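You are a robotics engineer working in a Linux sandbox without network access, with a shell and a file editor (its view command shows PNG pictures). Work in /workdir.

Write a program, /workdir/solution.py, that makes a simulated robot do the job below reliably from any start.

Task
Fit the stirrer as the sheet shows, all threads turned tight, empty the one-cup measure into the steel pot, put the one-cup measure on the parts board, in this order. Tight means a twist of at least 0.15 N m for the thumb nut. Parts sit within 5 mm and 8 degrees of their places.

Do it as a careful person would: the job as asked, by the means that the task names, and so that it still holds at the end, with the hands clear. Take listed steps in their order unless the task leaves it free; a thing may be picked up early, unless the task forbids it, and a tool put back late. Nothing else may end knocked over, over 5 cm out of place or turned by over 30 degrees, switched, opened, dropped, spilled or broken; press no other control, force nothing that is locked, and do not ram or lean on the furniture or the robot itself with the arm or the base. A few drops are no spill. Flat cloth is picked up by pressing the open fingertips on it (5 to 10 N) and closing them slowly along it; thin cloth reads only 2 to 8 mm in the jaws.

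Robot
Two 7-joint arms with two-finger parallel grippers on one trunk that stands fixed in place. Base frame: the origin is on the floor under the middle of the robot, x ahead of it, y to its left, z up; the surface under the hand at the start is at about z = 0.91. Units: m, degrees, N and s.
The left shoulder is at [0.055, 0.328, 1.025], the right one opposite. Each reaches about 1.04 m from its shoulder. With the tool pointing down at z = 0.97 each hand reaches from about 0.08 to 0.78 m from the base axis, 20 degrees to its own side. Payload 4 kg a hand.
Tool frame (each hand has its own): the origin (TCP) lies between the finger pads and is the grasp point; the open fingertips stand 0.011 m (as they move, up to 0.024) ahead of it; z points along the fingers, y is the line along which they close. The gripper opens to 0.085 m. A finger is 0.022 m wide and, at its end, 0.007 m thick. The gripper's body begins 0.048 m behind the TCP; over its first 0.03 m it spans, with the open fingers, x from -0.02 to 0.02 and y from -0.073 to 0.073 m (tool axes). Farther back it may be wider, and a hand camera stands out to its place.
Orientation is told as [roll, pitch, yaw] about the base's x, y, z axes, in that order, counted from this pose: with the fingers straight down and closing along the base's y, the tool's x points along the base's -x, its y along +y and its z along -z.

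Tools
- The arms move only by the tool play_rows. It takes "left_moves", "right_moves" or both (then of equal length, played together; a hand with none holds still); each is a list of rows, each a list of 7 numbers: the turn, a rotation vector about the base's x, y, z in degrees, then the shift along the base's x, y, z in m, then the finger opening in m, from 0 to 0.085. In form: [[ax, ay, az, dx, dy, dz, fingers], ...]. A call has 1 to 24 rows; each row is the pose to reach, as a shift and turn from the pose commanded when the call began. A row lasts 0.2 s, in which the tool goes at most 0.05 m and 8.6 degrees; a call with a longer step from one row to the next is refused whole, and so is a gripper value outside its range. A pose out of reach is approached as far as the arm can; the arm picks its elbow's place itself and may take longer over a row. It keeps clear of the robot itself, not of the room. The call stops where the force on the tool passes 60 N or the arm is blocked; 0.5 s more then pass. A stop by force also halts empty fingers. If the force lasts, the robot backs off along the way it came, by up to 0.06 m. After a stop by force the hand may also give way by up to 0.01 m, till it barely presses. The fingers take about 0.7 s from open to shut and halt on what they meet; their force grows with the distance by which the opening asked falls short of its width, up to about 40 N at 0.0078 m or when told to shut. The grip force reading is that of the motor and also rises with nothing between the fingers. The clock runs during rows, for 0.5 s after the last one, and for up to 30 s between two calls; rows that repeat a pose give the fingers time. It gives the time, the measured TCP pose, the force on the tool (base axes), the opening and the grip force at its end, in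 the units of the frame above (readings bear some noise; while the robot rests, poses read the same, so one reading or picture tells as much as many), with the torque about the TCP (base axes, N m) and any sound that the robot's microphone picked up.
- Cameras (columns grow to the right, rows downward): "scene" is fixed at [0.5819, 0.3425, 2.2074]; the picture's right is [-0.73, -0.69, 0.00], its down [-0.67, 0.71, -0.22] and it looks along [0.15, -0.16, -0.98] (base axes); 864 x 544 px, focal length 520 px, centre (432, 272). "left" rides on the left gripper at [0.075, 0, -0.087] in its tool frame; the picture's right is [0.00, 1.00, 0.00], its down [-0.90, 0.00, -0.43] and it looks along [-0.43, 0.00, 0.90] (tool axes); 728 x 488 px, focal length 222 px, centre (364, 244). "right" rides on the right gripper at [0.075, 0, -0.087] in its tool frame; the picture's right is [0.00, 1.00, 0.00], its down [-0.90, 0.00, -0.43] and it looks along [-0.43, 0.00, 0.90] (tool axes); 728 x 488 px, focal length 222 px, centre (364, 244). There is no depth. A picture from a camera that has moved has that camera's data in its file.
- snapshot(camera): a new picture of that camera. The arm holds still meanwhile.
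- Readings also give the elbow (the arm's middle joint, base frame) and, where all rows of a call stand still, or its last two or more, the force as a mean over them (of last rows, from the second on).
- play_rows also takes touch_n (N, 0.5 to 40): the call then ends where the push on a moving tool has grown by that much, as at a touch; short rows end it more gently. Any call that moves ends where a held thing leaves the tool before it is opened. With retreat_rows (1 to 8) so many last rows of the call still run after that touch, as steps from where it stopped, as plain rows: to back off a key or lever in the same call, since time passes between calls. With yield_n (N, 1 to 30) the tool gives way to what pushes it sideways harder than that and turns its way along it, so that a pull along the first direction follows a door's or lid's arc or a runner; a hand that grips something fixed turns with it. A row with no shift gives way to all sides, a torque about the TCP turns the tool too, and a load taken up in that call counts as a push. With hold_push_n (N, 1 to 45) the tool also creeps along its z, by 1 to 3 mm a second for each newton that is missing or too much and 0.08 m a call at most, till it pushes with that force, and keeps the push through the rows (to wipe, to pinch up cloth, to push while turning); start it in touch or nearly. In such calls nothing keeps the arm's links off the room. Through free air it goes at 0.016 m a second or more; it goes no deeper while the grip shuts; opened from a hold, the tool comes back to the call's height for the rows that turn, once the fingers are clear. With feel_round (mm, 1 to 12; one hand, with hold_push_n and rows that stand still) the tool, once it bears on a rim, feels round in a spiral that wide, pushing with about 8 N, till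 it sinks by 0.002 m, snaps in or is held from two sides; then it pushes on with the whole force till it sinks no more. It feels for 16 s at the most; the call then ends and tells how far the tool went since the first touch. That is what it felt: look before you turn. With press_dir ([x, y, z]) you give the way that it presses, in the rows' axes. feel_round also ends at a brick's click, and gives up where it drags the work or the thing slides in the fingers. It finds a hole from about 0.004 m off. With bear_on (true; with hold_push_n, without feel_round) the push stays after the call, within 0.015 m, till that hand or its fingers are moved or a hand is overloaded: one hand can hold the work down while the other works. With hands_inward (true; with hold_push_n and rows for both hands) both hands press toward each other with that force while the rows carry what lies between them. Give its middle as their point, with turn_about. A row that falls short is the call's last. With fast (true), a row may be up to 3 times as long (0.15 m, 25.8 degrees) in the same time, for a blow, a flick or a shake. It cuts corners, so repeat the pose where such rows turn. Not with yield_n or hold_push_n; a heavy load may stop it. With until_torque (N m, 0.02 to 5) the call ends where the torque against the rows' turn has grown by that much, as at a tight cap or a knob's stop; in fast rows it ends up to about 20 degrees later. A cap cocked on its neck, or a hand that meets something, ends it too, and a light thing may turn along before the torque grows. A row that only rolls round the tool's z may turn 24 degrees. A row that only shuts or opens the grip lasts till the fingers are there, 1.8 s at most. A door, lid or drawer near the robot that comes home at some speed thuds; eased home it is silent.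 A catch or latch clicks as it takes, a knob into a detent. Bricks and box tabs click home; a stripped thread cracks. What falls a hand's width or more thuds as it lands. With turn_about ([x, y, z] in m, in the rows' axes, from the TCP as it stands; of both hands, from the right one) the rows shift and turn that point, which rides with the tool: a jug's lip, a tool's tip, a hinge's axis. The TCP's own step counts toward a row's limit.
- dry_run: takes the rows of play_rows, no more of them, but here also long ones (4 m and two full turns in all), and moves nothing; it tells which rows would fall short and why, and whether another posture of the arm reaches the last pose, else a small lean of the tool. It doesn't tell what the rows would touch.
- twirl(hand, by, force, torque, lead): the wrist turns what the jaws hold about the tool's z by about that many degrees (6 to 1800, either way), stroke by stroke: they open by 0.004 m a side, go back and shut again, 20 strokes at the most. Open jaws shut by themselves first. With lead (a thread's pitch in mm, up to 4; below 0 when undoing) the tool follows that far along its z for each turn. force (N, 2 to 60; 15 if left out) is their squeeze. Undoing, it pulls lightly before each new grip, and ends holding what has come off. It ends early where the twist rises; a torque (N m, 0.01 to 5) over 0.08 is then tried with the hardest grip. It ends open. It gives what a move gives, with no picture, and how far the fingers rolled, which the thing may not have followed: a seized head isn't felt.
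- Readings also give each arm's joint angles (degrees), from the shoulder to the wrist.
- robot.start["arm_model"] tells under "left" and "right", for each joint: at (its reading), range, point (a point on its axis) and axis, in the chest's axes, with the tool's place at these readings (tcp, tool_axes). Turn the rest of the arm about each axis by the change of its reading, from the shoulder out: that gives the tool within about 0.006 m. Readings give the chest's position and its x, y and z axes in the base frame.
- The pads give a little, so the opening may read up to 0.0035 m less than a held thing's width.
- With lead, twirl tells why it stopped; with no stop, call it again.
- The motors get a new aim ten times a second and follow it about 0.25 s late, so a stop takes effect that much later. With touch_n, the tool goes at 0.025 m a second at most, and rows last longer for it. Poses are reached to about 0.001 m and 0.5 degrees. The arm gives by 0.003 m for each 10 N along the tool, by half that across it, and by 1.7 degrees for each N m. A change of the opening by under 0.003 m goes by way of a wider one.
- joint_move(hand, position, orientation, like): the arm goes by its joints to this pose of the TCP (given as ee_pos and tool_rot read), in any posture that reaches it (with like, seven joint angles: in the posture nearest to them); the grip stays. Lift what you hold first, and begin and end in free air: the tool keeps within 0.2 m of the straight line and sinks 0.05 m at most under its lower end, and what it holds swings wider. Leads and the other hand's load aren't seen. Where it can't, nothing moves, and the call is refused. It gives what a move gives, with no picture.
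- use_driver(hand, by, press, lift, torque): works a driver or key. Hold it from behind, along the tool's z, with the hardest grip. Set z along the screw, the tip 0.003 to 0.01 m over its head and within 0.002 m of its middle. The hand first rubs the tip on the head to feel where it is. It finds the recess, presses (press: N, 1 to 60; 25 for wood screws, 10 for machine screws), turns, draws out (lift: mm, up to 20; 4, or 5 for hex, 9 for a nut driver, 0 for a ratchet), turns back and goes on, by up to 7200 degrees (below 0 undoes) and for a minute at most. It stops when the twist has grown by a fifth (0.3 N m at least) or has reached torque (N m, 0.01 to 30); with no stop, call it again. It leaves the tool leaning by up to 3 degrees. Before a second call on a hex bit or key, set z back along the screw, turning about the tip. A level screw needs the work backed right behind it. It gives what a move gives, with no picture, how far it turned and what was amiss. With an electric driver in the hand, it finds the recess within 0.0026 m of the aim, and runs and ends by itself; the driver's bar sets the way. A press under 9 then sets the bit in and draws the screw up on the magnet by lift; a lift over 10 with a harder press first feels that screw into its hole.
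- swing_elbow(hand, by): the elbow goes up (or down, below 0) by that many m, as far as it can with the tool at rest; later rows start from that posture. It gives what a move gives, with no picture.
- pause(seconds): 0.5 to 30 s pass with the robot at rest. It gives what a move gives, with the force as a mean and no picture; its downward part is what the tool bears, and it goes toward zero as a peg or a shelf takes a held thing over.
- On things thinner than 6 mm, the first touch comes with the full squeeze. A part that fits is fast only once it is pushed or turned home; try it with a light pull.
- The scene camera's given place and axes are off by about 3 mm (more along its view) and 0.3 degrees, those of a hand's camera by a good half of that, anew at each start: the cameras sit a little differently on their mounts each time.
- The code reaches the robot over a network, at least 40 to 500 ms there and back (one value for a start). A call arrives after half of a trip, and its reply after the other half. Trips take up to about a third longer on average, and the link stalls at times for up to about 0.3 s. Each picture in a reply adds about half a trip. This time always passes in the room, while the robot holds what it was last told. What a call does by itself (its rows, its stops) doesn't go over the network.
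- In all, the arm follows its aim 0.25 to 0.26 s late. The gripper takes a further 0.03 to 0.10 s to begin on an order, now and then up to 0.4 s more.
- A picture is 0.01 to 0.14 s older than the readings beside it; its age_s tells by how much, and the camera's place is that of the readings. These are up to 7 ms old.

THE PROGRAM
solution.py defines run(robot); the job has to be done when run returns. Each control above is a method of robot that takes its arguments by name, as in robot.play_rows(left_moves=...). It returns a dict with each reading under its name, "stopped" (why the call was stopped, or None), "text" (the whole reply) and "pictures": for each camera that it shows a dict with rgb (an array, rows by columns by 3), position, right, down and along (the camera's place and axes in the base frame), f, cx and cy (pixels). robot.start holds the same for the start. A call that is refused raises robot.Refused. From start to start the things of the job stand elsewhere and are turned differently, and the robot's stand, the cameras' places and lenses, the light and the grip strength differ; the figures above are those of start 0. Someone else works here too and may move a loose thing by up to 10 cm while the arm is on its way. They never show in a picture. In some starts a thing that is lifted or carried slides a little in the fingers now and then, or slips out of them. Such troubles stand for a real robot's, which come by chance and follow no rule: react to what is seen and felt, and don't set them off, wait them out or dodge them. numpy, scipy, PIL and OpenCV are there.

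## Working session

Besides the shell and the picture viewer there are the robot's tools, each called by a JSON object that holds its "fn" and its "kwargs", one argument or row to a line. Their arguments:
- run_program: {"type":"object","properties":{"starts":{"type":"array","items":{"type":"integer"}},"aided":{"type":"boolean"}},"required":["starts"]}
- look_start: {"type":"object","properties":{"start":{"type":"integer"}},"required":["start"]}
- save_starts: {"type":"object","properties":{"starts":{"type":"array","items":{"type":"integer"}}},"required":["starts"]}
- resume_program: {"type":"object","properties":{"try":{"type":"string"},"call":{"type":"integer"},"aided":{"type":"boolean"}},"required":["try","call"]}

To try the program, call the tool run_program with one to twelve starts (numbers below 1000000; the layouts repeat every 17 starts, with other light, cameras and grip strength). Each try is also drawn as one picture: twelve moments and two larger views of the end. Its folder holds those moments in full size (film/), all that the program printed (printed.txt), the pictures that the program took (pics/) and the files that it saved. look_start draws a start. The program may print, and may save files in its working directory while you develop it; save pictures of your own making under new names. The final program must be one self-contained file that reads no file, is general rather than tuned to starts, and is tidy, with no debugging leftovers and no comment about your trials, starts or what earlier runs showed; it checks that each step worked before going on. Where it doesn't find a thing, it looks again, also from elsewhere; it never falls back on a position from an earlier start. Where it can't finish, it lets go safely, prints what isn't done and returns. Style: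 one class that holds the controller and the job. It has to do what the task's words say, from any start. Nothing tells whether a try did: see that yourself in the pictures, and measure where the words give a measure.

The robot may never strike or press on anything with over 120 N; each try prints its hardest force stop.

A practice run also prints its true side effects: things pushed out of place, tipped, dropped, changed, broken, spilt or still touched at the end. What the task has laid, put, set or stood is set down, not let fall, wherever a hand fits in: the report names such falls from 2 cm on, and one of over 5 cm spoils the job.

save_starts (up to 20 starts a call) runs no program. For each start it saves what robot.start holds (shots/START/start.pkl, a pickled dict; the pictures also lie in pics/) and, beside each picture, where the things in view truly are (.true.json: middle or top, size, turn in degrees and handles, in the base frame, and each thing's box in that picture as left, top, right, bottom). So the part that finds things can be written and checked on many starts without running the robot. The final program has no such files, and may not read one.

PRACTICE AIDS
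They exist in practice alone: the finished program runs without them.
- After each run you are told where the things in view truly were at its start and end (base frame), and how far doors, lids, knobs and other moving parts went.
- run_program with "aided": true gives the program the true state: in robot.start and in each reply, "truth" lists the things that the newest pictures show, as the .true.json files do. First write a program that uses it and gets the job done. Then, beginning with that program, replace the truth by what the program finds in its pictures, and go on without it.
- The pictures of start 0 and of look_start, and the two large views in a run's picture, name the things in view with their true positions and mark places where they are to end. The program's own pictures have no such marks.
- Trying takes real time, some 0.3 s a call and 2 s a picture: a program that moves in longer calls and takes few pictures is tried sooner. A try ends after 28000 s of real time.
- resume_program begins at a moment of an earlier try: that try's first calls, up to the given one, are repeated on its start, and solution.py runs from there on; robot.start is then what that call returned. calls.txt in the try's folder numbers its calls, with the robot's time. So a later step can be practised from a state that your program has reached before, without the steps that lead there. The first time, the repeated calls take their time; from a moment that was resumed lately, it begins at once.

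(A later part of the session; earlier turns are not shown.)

```bash
cd /workdir/dev; wc job.py h2.py; sed -n 1,420p job.py
```

```text
  944  5923 49645 job.py
   76   363  5027 h2.py
 1020  6286 54672 total
"""Fits a pot stirrer, empties a measuring cup into the pot and puts the cup on the parts board.

The left arm does the work and the right one lends its camera. Things are found by matching their
outlines in the pictures, are measured again in the fingers and are set down by touch.
A pose is a place and a matrix of axes in the base frame; lengths are in m, angles in degrees.
"""
from contextlib import suppress

import cv2
import numpy as np
from scipy.spatial.transform import Rotation


def vec(*values):
    return np.array(values, float)


def length(v):
    return float(np.linalg.norm(v))


def turn(rotvec):
    return Rotation.from_rotvec(np.array(rotvec, float), degrees=True).as_matrix()


def turn_of(matrix):
    return Rotation.from_matrix(matrix).as_rotvec(degrees=True)


def yaw(angle):
    return turn([0, 0, angle])


def heading(angle):
    return yaw(angle)[:, 0]


def bearing(v):
    return float(np.degrees(np.arctan2(v[1], v[0])))


def wrap(angle, period=360.0):
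    return (angle + period / 2) % period - period / 2


def at_height(place, z):
    return vec(place[0], place[1], z)


def lean(azimuth, tilt):
    """Tool axes with the fingers leaning by tilt toward azimuth and the camera on top."""
    return yaw(azimuth) @ turn([0, 180 - tilt, 0]) @ yaw(180)


def azimuth_of(tool):
    return wrap(bearing(tool[:, 1]) + 90)


# An outline has one row a point: place, counter-clockwise tangent, shade of the inside, depth of the side below.
DARK, BRIGHT, ANY = 1, -1, 0


def ring(radius, z=0.0, shade=ANY, depth=0.0, x=0.0, n=36, gap=0.0):
    a = np.radians(np.linspace(gap, 360 - gap, 2 * n + 1)[1::2])
    return np.c_[x + radius * np.cos(a), radius * np.sin(a), 0 * a + z, -np.sin(a), np.cos(a), 0 * a, 0 * a + shade, 0 * a + depth]


def line(a, b, shade=ANY, depth=0.0, n=10):
    a, b = vec(*a), vec(*b)
    return np.c_[np.linspace(a, b, n), np.tile([*(b - a) / length(b - a), shade, depth], (n, 1))]


def sides(a, b, *more):
    """The line from a to b and its mirror image about the x axis."""
    return np.r_[line(a, b, *more), line(vec(1, -1, 1) * b, vec(1, -1, 1) * a, *more)]


def placed(outline, place, axes):
    return np.c_[outline[:, :3] @ axes.T + place, outline[:, 3:6] @ axes.T, outline[:, 6:]]


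def repeated(outline, times):
    return np.concatenate([placed(outline, np.zeros(3), yaw(360 * k / times)) for k in range(times)])


def hexagon(across, z=0.0):
    return repeated(line([across / 2, -across / 6, z], [across / 2, across / 6, z], n=3), 6)


UP, DOWNWARD = vec(0, 0, 1), [0, 0, -1]
OPEN = 0.085
FINGERS_DOWN = np.diag([-1.0, 1.0, -1.0])
SHOULDER, WRIST_TO_TCP, LONGEST, SHORTEST = vec(0.055, 0.328, 1.025), 0.3095, 0.705, 0.30
RIGHT_PARK = vec(0.42, -0.64, 1.18), lean(-15, 45)

# A hand camera in its tool frame: its place, and its right, down and along as columns.
MOUNT_AT = vec(0.075, 0, -0.0874)
MOUNT_AXES = np.array([[0, -0.90276, -0.43016], [1, 0, 0], [0, -0.43016, 0.90276]])
# Edges of one half of the open gripper as its camera sees them (tool frame, from and to).
GRIPPER_EDGES = 1e-3 * np.array([
    [11.05, -47.88, 6.81, 11.08, -42.20, 6.70], [8.99, -40.66, 6.21, -9.02, -42.66, 10.54],
    [-11.04, -42.75, 8.31, -11.01, -42.63, -25.04], [19.38, -29.13, -49.72, 19.37, -19.97, -60.38],
    [17.40, -13.04, -53.12, 17.37, -7.29, -53.11], [16.91, -6.22, -53.03, 16.96, -1.75, -54.27],
    [13.47, -68.55, -67.46, 13.43, -71.66, -43.46], [19.60, -26.61, -70.00, 19.94, -36.78, -58.01],
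    [6.21, -67.10, -32.76, 6.20, -61.87, -30.83]])

# Heights of the work: the counter and board, and the pot with the stirrer's parts seated.
COUNTER = 0.91
BOARD_TOP = COUNTER + 0.008
POT_FLOOR, RIM, BRIDGE_TOP, SHAFT_TOP = COUNTER + vec(0.023, 0.136, 0.146, 0.152)
CRANK_TOP, STUD_TOP, NUT_TOP, DIAL_TOP = COUNTER + vec(0.161, 0.171, 0.177, 0.166)
# Lengths of the parts: the crank from hole to knob, the bridge between its holes, the thermometer, the cup.
CRANK_ARM, HOLE_SPACING, STEM, CUP_RADIUS, CUP_HEIGHT = 0.0455, 0.08, 0.123, 0.0388, 0.052
# The cup is held by its handle and may swing down between the fingers by about these angles.
CUP_SAGS = range(-24, 29, 4)

# For each thing: its outline, the turn after which that looks the same (0: any), and the height of its origin.
SHAPES = {
    "pot": (ring(0.1045, n=72), 0, RIM),
    "pot handle": (sides([0.16, -0.01, -0.01], [0.28, -0.01, 0.012], ANY, 0, 16), 360, RIM),
    "board": (repeated(np.r_[line([-0.19, -0.105, 0], [0.19, -0.105, 0], n=20),
                             line([0.2, -0.09, 0], [0.2, 0.09, 0], n=12)], 2), 180, BOARD_TOP),
    "paddle": (repeated(np.r_[sides([0.018, -0.002, 0.01], [0.082, -0.002, 0.01], BRIGHT, 0.01, 7),
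                              line([0.087, -0.0005, 0.01], [0.087, 0.0005, 0.01], BRIGHT, n=2)], 4), 90, BOARD_TOP),
    "shaft": (np.r_[ring(0.0062, n=16), ring(0.0043, 0.003, DARK, n=16), ring(0.0022, 0.019, BRIGHT, n=16)], 0, SHAFT_TOP),
    "bridge": (repeated(np.r_[line([-0.105, -0.0169, 0], [0.105, -0.0169, 0], DARK, 0.01, 22),
                              line([0.1174, -0.009, 0], [0.1174, 0.009, 0], DARK, n=5)], 2), 180, BOARD_TOP + 0.026),
    "crank": (np.r_[sides([-0.0515, -0.0116, 0], [-0.0175, -0.0102, 0], ANY, 0.006, 10), ring(0.0113, 0.031, n=20),
                    placed(hexagon(0.0089), vec(-CRANK_ARM, 0, 0), np.eye(3))], 360, BOARD_TOP + 0.008),
    "fallen crank": (np.r_[sides([-0.018, -0.0072, 0], [0.007, -0.0116, 0], DARK), sides([0.0125, -0.0105, 0], [0.0155, -0.007, 0], DARK, 0, 3),
                           line([0.016, -0.005, 0], [0.016, 0.005, 0], DARK, n=4), line([-0.0205, 0.005, 0.01], [-0.0205, -0.005, 0.01], n=5),
                           line([-0.029, 0.005, 0.01], [-0.029, -0.005, 0.01], n=7)], 360, BOARD_TOP + 0.012),
    "nut": (ring(0.0125, shade=DARK, depth=0.014), 0, BOARD_TOP + 0.016),
    "stud": (ring(0.0022, shade=BRIGHT, n=16), 0, STUD_TOP),
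    "thermometer": (np.r_[ring(0.0182, n=36), ring(0.0015, 0.0, DARK, n=12)], 0, BOARD_TOP + STEM),
    "cup": (np.r_[ring(CUP_RADIUS, n=40, gap=25), sides([0.05, -0.0074, -0.002], [0.11, -0.0093, -0.002], ANY, 0, 10),
                  line([0.126, -0.002, -0.002], [0.126, 0.002, -0.002], n=3)], 360, COUNTER + CUP_HEIGHT),
}
# For each grip: the point aimed at (thing's frame), how far that lies ahead of the TCP, opening before, width held.
GRIPS = {
    "paddle": (vec(0, 0, 0.102), 0.0, 0.05, 0.0125),
    "bridge": (vec(0, 0, 0.009), 0.0, 0.06, 0.034),
    "crank": (vec(0, 0, 0.030), 0.0078, 0.045, 0.0225),
    "fallen crank": (vec(0.007, 0, 0.004), 0.0135, 0.045, 0.0225),
    "nut": (vec(0, 0, 0.0075), 0.0093, 0.045, 0.0255),
    "thermometer": (vec(0, 0, 0.002), 0.0112, 0.06, 0.038),
    "cup": (vec(0.068, 0, 0), 0.0, 0.045, 0.018),
}


class StirrerJob:
    def __init__(self, robot):
        self.robot = robot
        self.now = robot.start
        self.opening = {"left": OPEN, "right": OPEN}
        self.mount = {hand: (MOUNT_AT, MOUNT_AXES) for hand in self.opening}
        self.held = None  # name, place and axes in the tool frame
        self.taken_at = None  # the tool's pose at the last grip
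        self.cup = vec(0.48, 0.28, 0)  # the middle of where the cup is looked for
        self.pot = self.handle = self.board = self.shaft = self.hex = self.hole = None

    # ---------------------------------------------------------------- arms

    def call(self, name, **args):
        reply = getattr(self.robot, name)(**args)
        if "left_ee_pos" in reply:
            self.now = reply
        return reply

    def pose(self, hand="left"):
        axes = Rotation.from_euler("xyz", self.now[hand + "_tool_rot"], degrees=True).as_matrix() @ FINGERS_DOWN
        return vec(*self.now[hand + "_ee_pos"]), axes

    def follow(self, poses, hand="left", **options):
        """Plays poses (place, axes and, if it changes, the opening), one a row. Tells why it stopped, if it did."""
        place, axes = self.pose(hand)
        for first in range(0, len(poses), 24):
            rows = []
            for pose in poses[first:first + 24]:
                self.opening[hand] = pose[2] if len(pose) > 2 else self.opening[hand]
                rows.append([float(v) for v in (*turn_of(pose[1] @ axes.T), *(pose[0] - place), self.opening[hand])])
            stopped = self.call("play_rows", **{hand + "_moves": rows}, **options)["stopped"]
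            if self.held and self.now["left_gripper_width"] < GRIPS[self.held[0]][3] / 2:
                name, self.held = self.held[0], None
                raise RuntimeError(f"the {name} left the fingers")
            if stopped:
                return stopped
            place, axes = pose[:2]
        return None

    @staticmethod
    def path(start, end, step=0.035, swing=7.0):
        """Eased poses from start to end; the hand never swings round through pointing at the robot."""
        around = azimuth_of(end[1]) - azimuth_of(start[1])
        spin = turn_of(yaw(-around) @ end[1] @ start[1].T)
        n = int(np.ceil(max(length(end[0] - start[0]) / step, length(spin + around * UP) / swing, 1)))
        speed = np.ones(n) if n < 3 else np.r_[0.35, 0.7, np.ones(n - 2), 0.7, 0.35]
        return [(start[0] + k * (end[0] - start[0]), yaw(k * around) @ turn(k * spin) @ start[1])
                for k in np.cumsum(speed) / speed.sum()]

    def move(self, *stops, hand="left", step=0.035):
        """Goes through free air by way of these poses."""
        poses = [self.pose(hand)]
        for stop in stops:
            poses += self.path(poses[-1], stop, step)
        stopped = self.follow(poses[1:] + poses[-1:], hand)
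        if stopped or length(self.pose(hand)[0] - stops[-1][0]) > 0.01:
            raise RuntimeError(f"the {hand} hand did not get where it should ({stopped or 'out of reach'})")

    def travel(self, place, axes, over=COUNTER + 0.25):
        """Goes up, across at that height or more, and down."""
        here, tool = self.pose()
        up, down = at_height(here, max(here[2], over)), at_height(place, max(place[2], over))
        self.move((up, tool), (down, axes), (place, axes), step=0.025 if self.held else 0.04)

    def settle(self, place, axes, point=np.zeros(3)):
        """Brings a point that rides with the tool exactly to where this pose has it, each time from above."""
        self.move((place, axes))
        for gain in (0.7, 0.6, 0.5, 0.5):
            here, tool = self.pose()
            miss = place + axes @ point - here - tool @ point
            if length(miss[:2]) < 0.0005 and abs(miss[2]) < 0.0015:
                break
            self.follow([(here + gain * miss + 0.003 * UP, tool)] * 2 + [(here + gain * miss, tool)] * 3)

    def lower(self, depth, force=3.0, step=0.001):
        """Goes straight down by depth at the most. Tells whether it touched something."""
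        here, tool = self.pose()
        drops = np.linspace(0, depth, int(np.ceil(depth / step)) + 1)[1:]
        return bool(self.follow([(here - drop * UP, tool) for drop in drops], touch_n=force))

    def rise(self, by):
        here, tool = self.pose()
        self.move((here + by * UP, tool), step=0.015)

    def press(self, force):
        self.follow([self.pose()] * 8, hold_push_n=force, press_dir=DOWNWARD)

    def fingers(self, opening):
        if opening:
            self.held = None
        self.follow([(*self.pose(), opening)])
        return self.now["left_gripper_width"]

    def change_posture(self, hand, place, axes, like):
        angles = Rotation.from_matrix(axes @ FINGERS_DOWN).as_euler("xyz", degrees=True)
        self.call("joint_move", hand=hand, position=place.tolist(), orientation=angles.tolist(), like=like)

    @staticmethod
    def stretch(place, axes):
        return length(place - WRIST_TO_TCP * axes[:, 2] - SHOULDER)

    def tilt_for(self, place, azimuth, least=40):
        """The steepest lean of the tool with which the left arm reaches this place."""
        return next((tilt for tilt in range(least, 60, 2) if self.stretch(place, lean(azimuth, tilt)) < LONGEST), 60)

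    def outward(self, place):
        return bearing(place - SHOULDER)

    # ---------------------------------------------------------------- pictures

    def view(self, picture, camera):
        axes = Rotation.from_matrix(np.stack([picture["right"], picture["down"], picture["along"]], 1)).as_matrix()
        view = {"at": vec(*picture["position"]), "axes": axes, "f": picture["f"],
                "centre": vec(picture["cx"], picture["cy"]), "rgb": np.asarray(picture["rgb"], np.float32)[..., :3]}
        view["free"] = np.ones(view["rgb"].shape[:2], np.uint8)
        if camera in self.mount:
            tool = Rotation.from_matrix(axes @ MOUNT_AXES.T).as_matrix()
            tcp = view["at"] - tool @ MOUNT_AT
            view.update(tcp=tcp, tool=tool, at=tcp + tool @ self.mount[camera][0], axes=tool @ self.mount[camera][1])
            self.hide_gripper(view, self.now[camera + "_gripper_width"])
        return view

    def hide_gripper(self, view, width):
        def box(x, ys, zs):
            return [(a, b, c) for a in (-x, x) for b in ys for c in zs]

        tip = np.interp(width, [0.025, 0.04, 0.06, 0.078, 0.085], [0.025, 0.023, 0.0195, 0.0145, 0.012])
        pad = width / 2 - 0.0005
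        for part in (box(0.0115, (pad, pad + 0.009), (tip, tip - 0.04)) + box(0.0115, (pad + 0.016,), (tip - 0.028,)),
                     box(0.018, (pad + 0.003, pad + 0.021), (tip - 0.045, tip - 0.05))
                     + box(0.021, (0.016, 0.043 + 0.4 * width), (-0.07,)),
                     box(0.021, (0, 0.03), (-0.052, -0.08))):
            for side in (1, -1):
                corners = self.project(view, view["tcp"] + np.array(part) * [1, side, 1] @ view["tool"].T)
                cv2.fillConvexPoly(view["free"], cv2.convexHull(np.round(corners).astype(np.int32)), 0)

    def look(self, camera="left"):
        return self.view(self.call("snapshot", camera=camera)["pictures"][camera], camera)

    @staticmethod
    def project(view, points):
        local = (points - view["at"]) @ view["axes"]
        return local[..., :2] / np.maximum(local[..., 2:], 1e-3) * view["f"] + view["centre"] - 0.5

    def sample(self, view, points):
        """The picture's colours at a grid of points, and which of them are in plain view."""
        at = self.project(view, points).astype(np.float32)
        return (cv2.remap(view["rgb"], at, None, cv2.INTER_LINEAR, borderMode=cv2.BORDER_REPLICATE),
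                cv2.remap(view["free"], at, None, cv2.INTER_NEAREST))

    @staticmethod
    def grid(centre, cells, cell):
        x, y = np.meshgrid(*2 * [cell * np.arange(-cells, cells + 1)], indexing="ij")
        return centre + np.dstack([x, y, 0 * x])

    def edge_field(self, view, points):
        """Over a level grid: the edges' direction (doubled, and toward the bright side), and what is in view."""
        rgb, free = self.sample(view, points)
        light = cv2.GaussianBlur(np.log(rgb + 25), None, 1.0)
        dx, dy = np.gradient(light, axis=(0, 1))
        power = (dx * dx + dy * dy).mean(2) + 0.02 ** 2
        field = [(dx * dx - dy * dy).mean(2) / power, (2 * dx * dy).mean(2) / power,
                 dx.mean(2) / np.sqrt(power), dy.mean(2) / np.sqrt(power), 0 * power + 1]
        return np.dstack(field).astype(np.float32) * cv2.erode(free, np.ones((3, 3)))[..., None]

    def search(self, view, name, around, reach):
        """The few places within reach and angles at which a thing's outline matches best: match (0 to 1), place, angle."""
        outline, period, _ = SHAPES[name]
        size = np.linalg.norm(outline[:, :2], axis=1).max()
        cell = max(1.1 * length(view["at"] - around) / view["f"], size / 100)
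        cells, margin = int(reach / cell) + 1, int(size / cell) + 2
        levels, level_of = np.unique(np.round(outline[:, 2] / 0.005) * 0.005, return_inverse=True)
        fields = [self.edge_field(view, self.grid(around + z * UP, cells + margin, cell)) for z in levels]
        best, best_angle = np.full((2, 2 * cells + 1, 2 * cells + 1), -1.0)
        for angle in np.arange(0, period, np.degrees(2 * cell / size)) if period else [0.0]:
            points, total = placed(outline, np.zeros(3), yaw(angle)), 0
            for (x, y, _, ty, tx, _, shade, _), level in zip(points, level_of):
                nx, ny = tx, -ty
                match = [0, 0, shade * nx, shade * ny, 0] if shade else [nx * nx - ny * ny, 2 * nx * ny, 0, 0, 0]
                i, j = margin + round(x / cell), margin + round(y / cell)
                total += cv2.transform(fields[level][i:i + 2 * cells + 1, j:j + 2 * cells + 1], vec(match, [0, 0, 0, 0, 1]))
            score = total[..., 0] / np.maximum(np.sqrt(total[..., 1] * len(points)), 0.5 * len(points))
            best, best_angle = np.maximum(best, score), np.where(score > best, angle, best_angle)
        peaks = np.argwhere(best == cv2.dilate(best, np.ones((9, 9))))
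        return [(best[i, j], around + cell * vec(i - cells, j - cells, 0), float(best_angle[i, j]))
                for i, j in peaks[np.argsort(-best[tuple(peaks.T)])[:6]]]

    def edges_near(self, view, outline, reach):
        """For each point of an outline, the strongest step of the picture across it within reach pixels."""
        at = self.project(view, outline[:, :3])
        along = self.project(view, outline[:, :3] + 1e-4 * outline[:, 3:6]) - at
        along /= np.linalg.norm(along, axis=1, keepdims=True) + 1e-12
        normal = np.c_[-along[:, 1], along[:, 0]]
        s = np.arange(-reach - 1.0, reach + 1.01, 0.25)
        across = at[:, None] + s[:, None] * normal[:, None]
        profile = sum(cv2.remap(view["rgb"], (across + k * along[:, None]).astype(np.float32), None, cv2.INTER_CUBIC,
                                borderMode=cv2.BORDER_REPLICATE) for k in (-1, 0, 1)) / 3
        rise, shade = profile[:, 6:] - profile[:, :-6], outline[:, 6:7]
        rise = np.where(shade == ANY, np.sqrt((rise ** 2).mean(2)), rise.mean(2) * shade)
        k, i = rise[:, 1:-1].argmax(1) + 1, np.arange(len(at))
        a, b, c = rise[i, k - 1], rise[i, k], rise[i, k + 1]
        offset = s[k + 3] + 0.25 * np.clip(0.5 * (a - c) / np.minimum(a - 2 * b + c, -1e-9), -1, 1)
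        free = cv2.remap(view["free"], at[None].astype(np.float32), None, cv2.INTER_NEAREST)[0] > 0
        return at + offset[:, None] * normal, normal, np.where((b >= a) & (b >= c) & (b > 0), b, 0.0), free

    def fit(self, view, outline, place, axes, shift, spin, reaches=(5, 3, 2, 1.5), strong=15.0):
        """Shifts and turns an outline, by about that much along and about each axis, till it lies on the edges seen.

        Gives its pose and the share of its visible points that met an edge."""
        points = placed(outline, place, axes)
        facing = (np.cross(points[:, 3:6], axes[:, 2]) * (view["at"] - points[:, :3])).sum(1) > 0
        outline = outline - np.outer(facing * outline[:, 7], np.eye(8)[2])

        def pose(x):
            return place + x[:3] * shift, turn(x[3:6] * spin) @ axes

        def miss(x):
            at = self.project(view, placed(outline, *pose(x))[:, :3])
            return ((at - target) * normal).sum(1) + 0.2 * x[6] * outline[:, 6]

        x = np.zeros(7)
        for reach in reaches:
            target, normal, strength, free = self.edges_near(view, placed(outline, *pose(x)), reach)
            for _ in range(4):
                r = miss(x)
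                slope = np.stack([miss(x + 1e-3 * e) - r for e in np.eye(7)], 1) / 1e-3
                weight = 4 * free * np.clip(strength / strong, 0, 1) ** 2 / (1 + (4 * r / reach) ** 2)
                x = x - np.linalg.solve(slope.T * weight @ slope + np.eye(7), slope.T * weight @ r + x)
        met = free & (abs(miss(x)) < 0.8) & (strength > strong / 3)
        return *pose(x), met.sum() / max(free.sum(), 0.3 * len(free))

    def calibrate(self, hand):
        """Finds how a camera sits on its mount from the outline of the open gripper."""
        half = np.concatenate([line(e[:3] - MOUNT_AT, e[3:] - MOUNT_AT, BRIGHT) for e in GRIPPER_EDGES])
        view = self.look(hand)
        view.update(at=np.zeros(3), axes=MOUNT_AXES, free=np.ones_like(view["free"]))
        outline = np.r_[half, half * [1, -1, 1, -1, 1, -1, 1, 1]]
        place, axes, share = self.fit(view, outline, np.zeros(3), np.eye(3), 0.002, 0.15, (12, 8, 4, 2, 1.5), 25.0)
        if share > 0.6:
            self.mount[hand] = (MOUNT_AT - axes.T @ place, axes.T @ MOUNT_AXES)
        return share > 0.6

    def red_knob(self, view, around, reach, above):
        """Where the crank's red knob stands, if within reach of a place and that far above it."""
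        points = self.grid(around + above * UP, int(reach / 0.001) + 40, 0.001)
        rgb, free = self.sample(view, points)
        red = ((rgb[..., 0] > 1.9 * rgb[..., 1:].max(2) + 10) & (free > 0)).astype(np.float32)
        score = cv2.GaussianBlur(red, None, 7) - cv2.GaussianBlur(red, None, 20)
        score[np.linalg.norm((points - around)[..., :2], axis=2) > reach] = 0
        return at_height(points[np.unravel_index(score.argmax(), score.shape)], around[2]) if score.max() > 0.15 else None

    def find(self, name, view, around, reach, rise=0.004, least=0.45):
        """A thing's place and angle, if it is seen within reach of a place and at about that height."""
        if name.endswith("crank"):
            around, reach = self.red_knob(view, around, reach + 0.005, 0.031 * (name == "crank")), 0.008
            if around is None:
                return None
        outline, period, _ = SHAPES[name]
        found = []
        for match, place, angle in self.search(view, name, around, reach):
            place, axes, share = self.fit(view, outline, place, yaw(angle), vec(0.003, 0.003, rise), vec(0, 0, 3 * bool(period)))
            if name not in ("bridge", "nut") or self.is_black(view, placed(outline * 0.6, place, axes)[:, :3]):
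                found.append((match, share, place, axes))
        match, share, place, axes = max(found, key=lambda f: f[0] + f[1], default=(0, 0, around, np.eye(3)))
        if 0 < abs(place[2] - around[2]) < 0.0045:
            place = view["at"] + (place - view["at"]) * (around[2] - view["at"][2]) / (place[2] - view["at"][2])
        self.note(name, place, axes, match, share)
        return (place, bearing(axes[:, 0])) if min(match, share) > least else None
```

```bash
cd /workdir/dev; sed -n 420,860p job.py
```

```text
    def is_black(self, view, points):
        rgb, free = self.sample(view, points[None])
        red, _, blue = np.median(rgb[free > 0], 0) if free.any() else (255, 255, 255)
        return red < 1.5 * blue + 10 and red < 0.65 * np.percentile(view["rgb"][..., 0], 90)

    def note(self, *what):
        pass

    def spot(self, name, around, reach):
        """Looks for a thing on the counter from high up, and from elsewhere if need be."""
        around = at_height(around, SHAPES[name][2])
        for aside in (0.0, 0.1, -0.1):
            place = vec(np.clip(around[0] - 0.1, 0.36, 0.55), around[1] + aside, COUNTER + 0.31)
            self.opening["left"] = OPEN
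            self.travel(place, lean(self.outward(place) / 3, 30))
            seen = self.find(name, self.look(), around, reach, least=0.6 if name.endswith("crank") else 0.45)
            if seen:
                return seen
        return None

    def seek(self, name, around, reach):
        seen = self.spot(name, around, reach)
        if not seen:
            raise RuntimeError(f"the {name} is not to be seen")
        return seen

    # ---------------------------------------------------------------- gripping

    @staticmethod
    def grip_pose(name, place, angle, tool):
        aim, ahead = GRIPS[name][:2]
        return place + yaw(angle) @ aim - ahead * tool[:, 2], tool

    def close_on(self, name):
        if abs(self.fingers(0.0) - GRIPS[name][3]) > 0.003:
            raise RuntimeError(f"the fingers did not close properly on the {name}")

    def grasp(self, name, seen, azimuth_for, tilt):
        """Closes the fingers on a thing, looking again at each stage; azimuth_for gives the hand's for the thing's angle."""
        def tool_for(place, angle):
            return lean(azimuth_for(angle), self.tilt_for(place + GRIPS[name][0] + 0.07 * UP, azimuth_for(angle), tilt))

        for _ in range(5):
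            place, tool = self.grip_pose(name, *seen, tool_for(*seen))
            self.travel(place + 0.06 * UP, tool, place[2] + 0.06 if length(self.pose()[0] - place) < 0.15 else COUNTER + 0.22)
            last, seen = seen, self.find(name, self.look(), at_height(seen[0], SHAPES[name][2]), 0.12)
            if not seen:
                raise RuntimeError(f"the {name} is not where it was")
            if length((seen[0] - last[0])[:2]) > 0.015:
                continue
            place, tool = self.grip_pose(name, *seen, tool_for(*seen))
            self.opening["left"] = GRIPS[name][2]
            self.move((place + 0.04 * UP, tool))
            if self.lower(0.04, 5.0, 0.005):
                raise RuntimeError(f"something is in the way to the {name}")
            view = self.look()
            still = self.find(name, view, seen[0], 0.008, least=0.35)
            if still and length(self.grip_pose(name, *still, tool)[0] - view["tcp"]) < 0.007:
                self.move(self.grip_pose(name, *still, tool))
                self.close_on(name)
                here, tool = self.taken_at = self.pose()
                self.held = name, tool.T @ (still[0] - here), tool.T @ yaw(still[1])
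                return still
        raise RuntimeError(f"the {name} does not stay in its place")

    def pick(self, name, azimuth_for, tilt, lift=0.03):
        if self.held and self.held[0] != name:
            self.put_back()
        if not self.held:
            seen = self.spot(name, self.board[0], 0.3) if name == "crank" else self.seek(name, self.board[0], 0.3)
            self.grasp(name, seen or self.right_crank(), azimuth_for, tilt)
            self.rise(lift)

    def on_board(self, left, z):
        """A place on the board's middle line, that far to the left."""
        return at_height(self.board[0] + left * heading(wrap(self.board[1] - 90, 180) + 90), z)

    def right_crank(self):
        """Lays a crank that has fallen on its side square to the arm, takes it again and tips it upright."""
        name = "fallen crank"
        seen = self.seek(name, self.board[0], 0.3)
        place, out = self.on_board(0.08, SHAPES[name][2]), self.outward(seen[0])
        self.grasp(name, seen, lambda angle: out + wrap(angle - out, 180), 0)
        self.travel(*self.holding_at(place + 0.02 * UP, out - 80), COUNTER + 0.08)
        self.lower(0.03)
        self.let_go()
        self.grasp(name, (place, out - 80), lambda angle: angle, -14)
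        self.travel(place + 0.05 * UP, lean(-80, 68), COUNTER + 0.08)
        self.lower(0.045)
        self.let_go()
        return self.seek("crank", place, 0.1)

    def measure_held(self, view, extra=None, spin=(3, 3, 3), sags=(0,)):
        """Measures again how the thing sits in the fingers, between which it may have swung by one of these angles."""
        name, offset, turned = self.held
        outline = SHAPES[name][0] if extra is None else np.r_[SHAPES[name][0], extra]
        place, axes, share = max((self.fit(view, outline, view["tcp"] + tool @ offset, tool @ turned, 0.002, vec(*spin), (8, 5, 3, 2, 1.5))
                                  for tool in (view["tool"] @ turn([0, -sag, 0]) for sag in sags)), key=lambda fitted: fitted[2])
        self.note("held " + name, place, axes, 0, share)
        if share > 0.45:
            self.held = name, view["tool"].T @ (place - view["tcp"]), view["tool"].T @ axes

    def holding_at(self, place, angle):
        """The tool's pose that has the held thing upright at this place and angle."""
        _, offset, turned = self.held
        tool = yaw(angle) @ turned.T
        return place - tool @ offset, tool

    def angle_for(self, azimuth, goal=0.0, period=0):
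        """The held thing's angle that brings the hand nearest to an azimuth: any, or a goal give or take whole periods."""
        angle = azimuth - azimuth_of(self.held[2].T)
        return angle + wrap(goal - angle, period) if period else angle

    def held_place(self):
        here, tool = self.pose()
        return here + tool @ self.held[1]

    def let_go(self, clear=0.05):
        self.fingers(GRIPS[self.held[0]][2])
        self.rise(clear)

    def feed(self, place, angle, point, clear, stuck, spacing):
        """Lowers the held thing from clear above a place, with a point of it as the guide.

        Where it catches more than stuck above the place, it is lifted and tried all round at that spacing."""
        point = self.held[1] + self.held[2] @ point
        for aside in [np.zeros(3)] + [k * spacing * heading(a) for k in (1, 2) for a in range(0, 360, 90 // k)]:
            self.settle(*self.holding_at(place + aside + clear * UP, angle), point)
            self.lower(clear + 0.004, 2.5)
            if self.held_place()[2] < place[2] + stuck:
                return
            self.rise(max(place[2] + clear - self.held_place()[2], 0.003))
        raise RuntimeError(f"the {self.held[0]} does not go into its place")

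    def put_back(self):
        """Sets what is held down where it was taken from."""
        place, tool = self.taken_at
        self.travel(place + 0.08 * UP, tool, RIM + (0.2 if self.held[0] == "thermometer" else 0.15))
        self.lower(0.07, 3.0, 0.004) or self.lower(0.03)
        self.let_go()

    # ---------------------------------------------------------------- the pot

    def find_handle(self, view):
        score, _, angle = self.search(view, "pot handle", self.pot, 0.0)[0]
        self.note("handle", self.pot, yaw(angle), score, 0)
        if score > 0.4:
            axes = self.fit(view, SHAPES["pot handle"][0], self.pot, yaw(angle), vec(0, 0, 0.002), vec(0, 0, 2))[1]
            self.handle = bearing(axes[:, 0])
            self.note("handle", self.pot, axes, score, 0)
        return score > 0.4

    def check_pot(self, view):
        """Tells whether the pot is where it was; if not, finds it and moves along what is known of the parts in it."""
        place, axes, share = self.fit(view, SHAPES["pot"][0], self.pot, np.eye(3), vec(0.003, 0.003, 0), 0.0)
        self.note("pot", place, axes, 0, share)
        if share > 0.35 and length(place - self.pot) < 0.003:
            self.pot = place if share > 0.6 else self.pot
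            return True
        seen = self.find("pot", view, self.pot, 0.12, 0.0, 0.35)
        if not seen:
            raise RuntimeError("the pot is not where it was")
        shift, self.pot = seen[0] - self.pot, seen[0]
        self.find_handle(view)
        if self.shaft is not None:
            self.shaft = self.shaft + shift
        return False

    def hover(self, pose_for, over, *measuring):
        """Brings the held thing to a pose over the pot and measures both it and the pot again."""
        for _ in range(3):
            self.travel(*pose_for(), over)
            view = self.look()
            self.measure_held(view, *measuring)
            if self.check_pot(view):
                return
        raise RuntimeError("the pot does not stay in its place")

    def above_pot(self, z, azimuth=None):
        azimuth = self.outward(self.pot) if azimuth is None else azimuth
        place = at_height(self.pot, z)
        return place, lean(azimuth, self.tilt_for(place, azimuth))

    def find_shaft(self, name, z):
        """Looks straight down on the paddle's shaft or its stud with the TCP at this height."""
        _, tool = self.above_pot(z)
        self.opening["left"] = OPEN
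        for _ in range(2):
            place = at_height(self.shaft - tool @ MOUNT_AT, z)
            self.move((place, tool))
            view = self.look()
            seen = self.find(name, view, at_height(self.shaft, SHAPES[name][2]), 0.006 if name == "shaft" else 0.003, 0.0)
            if seen:
                self.shaft = at_height(seen[0], SHAFT_TOP)
                return view
            z += 0.015
        raise RuntimeError(f"the paddle's {name} is not to be seen")

    def hex_angle(self, view):
        """Which way a flat of the shaft's hexagon faces: the bright shoulder shows beside the flats."""
        rings = np.stack([ring(radius, 0.004, n=72)[:, :3] for radius in np.linspace(0.0036, 0.0045, 5)])
        light = np.log(self.sample(view, self.shaft + rings)[0].mean(2) + 5)
        return np.degrees(np.angle((light * np.exp(6j * np.arctan2(rings[..., 1], rings[..., 0]))).sum())) / 6

    # ---------------------------------------------------------------- the steps

    def prepare(self):
        rows = [[0, 0, 0, 0, 0, z, OPEN] for z in (0.02, 0.05, 0.07)]
        self.call("play_rows", left_moves=rows, right_moves=rows)
        self.change_posture("right", *RIGHT_PARK, [20, 4, 0, 90, 0, 50, 0])
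        self.change_posture("left", vec(0.5, 0.2, COUNTER + 0.31), lean(-5, 30), [9, 4, 0, 78, 0, 68, 0])
        for hand in ("left", "right"):
            self.calibrate(hand)
        self.pot = self.seek("pot", vec(0.7, 0.2, 0), 0.3)[0]
        self.move(self.above_pot(COUNTER + 0.29))
        view = self.look()
        self.check_pot(view)
        if not self.find_handle(view):
            raise RuntimeError("the pot's handle is not to be seen")
        self.board = self.seek("board", vec(0.48, -0.1, 0), 0.25)

    def fit_paddle(self):
        azimuth = self.outward(self.pot)
        tilt = self.tilt_for(at_height(self.pot, RIM + 0.15), azimuth)
        self.pick("paddle", lambda angle: np.clip(azimuth - wrap(self.handle - angle, 90), -70, 10), tilt)

        def over_pot():
            return self.holding_at(at_height(self.pot, RIM + 0.045), self.angle_for(azimuth, self.handle, 90))

        self.hover(over_pot, RIM + 0.15, placed(SHAPES["shaft"][0], (SHAFT_TOP - POT_FLOOR) * UP, np.eye(3)))
        self.move(over_pot())
        self.lower(RIM + 0.03 - POT_FLOOR, 5.0, 0.005) or self.lower(0.025)
        if abs(self.held_place()[2] - POT_FLOOR) > 0.008:
            raise RuntimeError("the paddle did not reach the pot's floor")
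        self.let_go(0.07)
        self.shaft = at_height(self.pot, SHAFT_TOP)

    def fit_bridge(self):
        if not self.held:
            self.find_shaft("shaft", SHAFT_TOP + 0.04)
        azimuth = wrap(self.handle + 90, 180)
        self.pick("bridge", lambda angle: wrap(angle + 60, 180) - 60, self.tilt_for(at_height(self.pot, RIM + 0.1), azimuth))

        def above(z):
            return self.holding_at(at_height(self.shaft, z), self.angle_for(azimuth, self.handle + 90, 180))

        self.hover(lambda: above(RIM + 0.085), RIM + 0.1, ring(0.0076, n=16), (1, 1, 2))
        self.settle(*above(STUD_TOP + 0.015), self.held[1])
        self.lower(0.05)
        if BRIDGE_TOP + 0.005 < self.held_place()[2] < STUD_TOP + 0.003:
            self.follow([self.pose()] * 8, feel_round=3, hold_push_n=10, press_dir=DOWNWARD)
        if abs(self.held_place()[2] - BRIDGE_TOP) > 0.005:
            raise RuntimeError("the bridge did not go down over the shaft")
        self.let_go()

    def fit_crank(self):
        if not self.held:
            self.hex = self.handle + wrap(self.hex_angle(self.find_shaft("shaft", SHAFT_TOP + 0.04)) - self.handle, 60)
            self.note("hex", self.shaft, yaw(self.hex), 0, 0)

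        def knob(z):
            return at_height(self.shaft + CRANK_ARM * heading(self.hex), z)

        self.pick("crank", lambda angle: angle + 90, self.tilt_for(knob(RIM + 0.11), self.hex + 90))
        self.hover(lambda: self.holding_at(knob(RIM + 0.07), self.hex), RIM + 0.11, None, (2, 2, 2))
        self.feed(knob(CRANK_TOP), self.hex, vec(-CRANK_ARM, 0, 0), 0.022, 0.003, 0.0008)
        self.let_go(0.035)

    def nut_pose(self, azimuth, top=NUT_TOP):
        return self.grip_pose("nut", at_height(self.shaft, top), 0.0, lean(azimuth, self.stroke_range()[0]))

    def stroke_range(self):
        """The tool's tilt and the azimuths between which the hand turns the nut."""
        middle = self.outward(self.shaft)
        return self.tilt_for(at_height(self.shaft, NUT_TOP + 0.02), middle + 36), middle + 36, middle - 36

    def turned(self, by, rate):
        """Poses that turn the tool about the shaft."""
        here, tool = self.pose()
        return [(self.shaft + yaw(a) @ (here - self.shaft), yaw(a) @ tool)
                for a in np.linspace(0, by, int(np.ceil(abs(by) / rate)) + 1)[1:]]

    def start_nut(self):
        if not self.held:
            self.find_shaft("stud", STUD_TOP + 0.055)
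        tilt, first, last = self.stroke_range()
        self.pick("nut", lambda _: -70, tilt)
        aside = 0.05 * heading(self.handle + 180)
        self.hover(lambda: self.holding_at(at_height(self.shaft + aside, STUD_TOP + 0.06), self.angle_for(first)),
                   RIM + 0.11, None, (0, 0, 0))
        self.move(self.holding_at(at_height(self.shaft, STUD_TOP + 0.05), self.angle_for(first)))
        self.feed(at_height(self.shaft, NUT_TOP + 0.006), self.angle_for(first), np.zeros(3), 0.009, 0.002, 0.0012)
        self.follow([self.pose()] * 3 + self.turned(last - first, 8.0), hold_push_n=8, press_dir=DOWNWARD)
        self.release_nut()
        self.rise(0.04)

    def grip_nut(self, azimuth, top):
        """Comes to the nut, from above if not beside it already. Tells how hard the jaws can push it down without sliding."""
        place, tool = self.nut_pose(azimuth, top)
        self.opening["left"] = 0.036
        self.move(*[(place + 0.03 * UP, tool)] * (length(self.pose()[0] - place) > 0.025), (place, tool))
        self.close_on("nut")
        return float(np.clip(0.45 * self.now["left_finger_force"], 10.5, 15))

    def release_nut(self):
        if self.now["left_ft_force"][2] > 4:
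            self.press(1)
        self.fingers(0.036)

    def run_nut_down(self):
        """Turns the nut stroke by stroke, pressing the paddle on to the pot's floor so that it does not turn along."""
        _, first, last = self.stroke_range()
        self.grip_nut(first, NUT_TOP + 0.001)
        for _ in range(45):
            poses = [self.pose()] * 2 + self.turned(last - first, 8.2)
            poses += [(*poses[-1], 0.036)] + [self.nut_pose(a) for a in np.linspace(last, first, 11)[1:]]
            if self.follow(poses, until_torque=0.13, hold_push_n=11, press_dir=DOWNWARD):
                return self.release_nut()
            self.close_on("nut")
        raise RuntimeError("the nut does not come to its seat")

    def tighten_nut(self):
        """Twists the nut about as hard as the paddle, pressed on to the pot's floor, can hold against."""
        for more in (0.08, 0.05, 0.02, 0.0):
            self.align_stirrer(20)
            self.run_nut_down()
            push = self.grip_nut(self.stroke_range()[1], NUT_TOP + 0.003)
            twist = max(0.02 * push + more, 0.22)
            tight = self.follow([self.pose()] * 6 + self.turned(-45, 2.5), until_torque=twist, hold_push_n=push, press_dir=DOWNWARD)
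            self.note("twist %s" % tight, vec(push, twist, 0), np.eye(3), 0, 0)
            self.release_nut()
            self.rise(0.05)
            if tight:
                return
        raise RuntimeError("the nut does not get tight")

    def find_stirrer(self):
        """Looks down on the stirrer, notes where its shaft is and tells which way the crank points."""
        self.opening["left"] = OPEN
        self.move(self.above_pot(RIM + 0.11))
        view = self.look()
        self.check_pot(view)
        knob = self.red_knob(view, at_height(self.shaft, CRANK_TOP), 0.06, 0.031)
        if knob is None:
            raise RuntimeError("the crank is not to be seen")
        angle = bearing(knob - self.shaft)
        knob = at_height(self.shaft + CRANK_ARM * heading(angle), CRANK_TOP)
        knob, axes, share = self.fit(view, SHAPES["crank"][0], knob, yaw(angle), vec(0.003, 0.003, 0), vec(0, 0, 3))
        self.note("crank", knob, axes, 0, share)
        self.shaft = at_height(knob - CRANK_ARM * axes[:, 0], SHAFT_TOP)
        self.note("shaft", self.shaft, axes, 0, share)
        return bearing(axes[:, 0])

    def align_stirrer(self, within=2.5):
        """Turns and slides the whole stirrer by its nut till it stands as the sheet shows."""
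        for _ in range(4):
            twist, shift = wrap(self.handle - 2 - self.find_stirrer()), at_height(self.pot - self.shaft, 0)
            if abs(twist) < within and length(shift) < 0.0008 * within:
                return
            twist = np.clip(twist, -60, 60)
            self.grip_nut(self.outward(self.shaft) - twist / 2, NUT_TOP + 0.002)
            poses = self.turned(twist, 3.0) + self.turned(twist, 3.0)[-1:] * 3
            self.follow([(p + shift * (k + 1) / len(poses), a) for k, (p, a) in enumerate(poses)])
            self.shaft = self.shaft + shift
            self.release_nut()
            self.rise(0.04)
        raise RuntimeError("the stirrer does not stay in the middle of the pot")

    def find_hole(self):
        """Finds the bridge's small hole, at whichever end it is."""
        guess = at_height(self.shaft + HOLE_SPACING * heading(wrap(self.handle + 90, 180)), BRIDGE_TOP)
        place = at_height(guess, RIM + 0.095)
        azimuth = self.outward(place)
        self.opening["left"] = OPEN
        self.travel(place, lean(azimuth, self.tilt_for(place, azimuth)), RIM + 0.1)
        view = self.look()
        seen = self.find("bridge", view, at_height(self.shaft, BRIDGE_TOP), 0.012, 0.0)
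        if not seen:
            raise RuntimeError("the bridge is not to be seen")
        guess = seen[0] + HOLE_SPACING * heading(wrap(seen[1], 180))
        self.hole, axes, share = self.fit(view, ring(0.0027, n=16), guess, np.eye(3), vec(0.0005, 0.0005, 0), 0.0, (2, 1.5))
        self.note("hole", self.hole, axes, length(self.hole - guess) * 1e3, share)

    def measure_stem(self):
        """Shows the thermometer to the right camera from two sides and finds where its tip is."""
        station, tilt = vec(0.55, -0.05, COUNTER + 0.29), np.degrees(np.arccos(-self.held[2][2, 2]))
        self.travel(station, lean(0, tilt), station[2])
        self.measure_held(self.look(), None, (0, 0, 0))
        self.move((station + vec(-0.02, -0.15, -0.05), lean(50, 58)), hand="right")
        directions, offsets = [], []
        for azimuth in (0, -70):
            self.move((station, lean(azimuth, tilt)))
            view, (here, tool) = self.look("right"), self.pose()
            top, down = here + tool @ self.held[1], -tool @ self.held[2][:, 2]
            side = np.cross(top - view["at"], down)
            side /= length(side)
            depth, across = np.arange(0.03, STEM - 0.004, 0.001), np.arange(-0.035, 0.035, 0.0002)
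            rgb, _ = self.sample(view, top + depth[:, None, None] * down + across[:, None] * side)
            left, right = (rgb - np.roll(rgb, k, 1) for k in (14, -14))
            ridge = np.minimum(np.sqrt(np.maximum((left * right).mean(2), 0)) - 0.25 * abs(left - right).mean(2), 30)
            score, tip = max((ridge[np.arange(len(depth)), np.round(175 + (a + (b - a) * depth / STEM) / 0.0002).astype(int)].mean(), b)
                             for a in np.arange(-0.001, 0.0011, 0.0005) for b in np.arange(-0.03, 0.03, 0.0001))
            self.note("stem", top + STEM * down + tip * side, tool, score, tip * 1e3)
            directions.append(self.held[2].T @ tool.T @ side)
            offsets.append(tip)
        self.move(RIGHT_PARK, hand="right")
        x, y = np.linalg.solve(np.array(directions)[:, :2], offsets)
        self.held = *self.held[:2], self.held[2] @ turn(np.degrees([y / STEM, -x / STEM, 0]))

    def fit_thermometer(self):
        if not self.held:
            self.find_hole()
        azimuth = self.outward(self.hole) - 5
        tilt = self.tilt_for(at_height(self.hole, BRIDGE_TOP + STEM + 0.03), azimuth, 46)
        self.pick("thermometer", lambda _: -55, tilt, 0.08)
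        self.measure_stem()
        angle = self.angle_for(azimuth)
        beside = at_height(self.hole + 0.2 * heading(self.handle + 225), BRIDGE_TOP + STEM + 0.06)
        self.travel(*self.holding_at(beside, angle), beside[2])
        self.move(self.holding_at(self.hole + (STEM + 0.02) * UP, angle))
        self.feed(self.hole + (STEM - 0.008) * UP, angle, -STEM * UP, 0.013, 0.002, 0.0015)
        self.lower(self.held_place()[2] - DIAL_TOP - 0.008, 4.0, 0.005) or self.lower(0.018)
        if abs(self.held_place()[2] - DIAL_TOP) > 0.005:
            raise RuntimeError("the thermometer did not go all the way in")
        self.let_go(0.06)

    def take_cup(self):
        """Grips the cup's handle from its end, having turned the cup on the spot if the arm cannot come from there."""
        if self.held:
            return
        seen = self.seek("cup", self.cup, 0.25)
        for _ in range(3):
            place, angle = seen
            fitting = [a for a in range(-90, 61, 5) if self.stretch(*self.grip_pose("cup", place, a + 180, lean(a, 55))) > SHORTEST]
            twist = min((wrap(a + 180 - angle) for a in fitting), key=abs)
            if abs(twist) < 8:
                self.grasp("cup", seen, lambda angle: angle + 180, 55)
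                return self.rise(0.02)
            azimuth = wrap(angle + twist / 2, 180) - twist / 2
            place, angle = self.grasp("cup", seen, lambda angle: azimuth + wrap(angle - azimuth, 180), 0)
```

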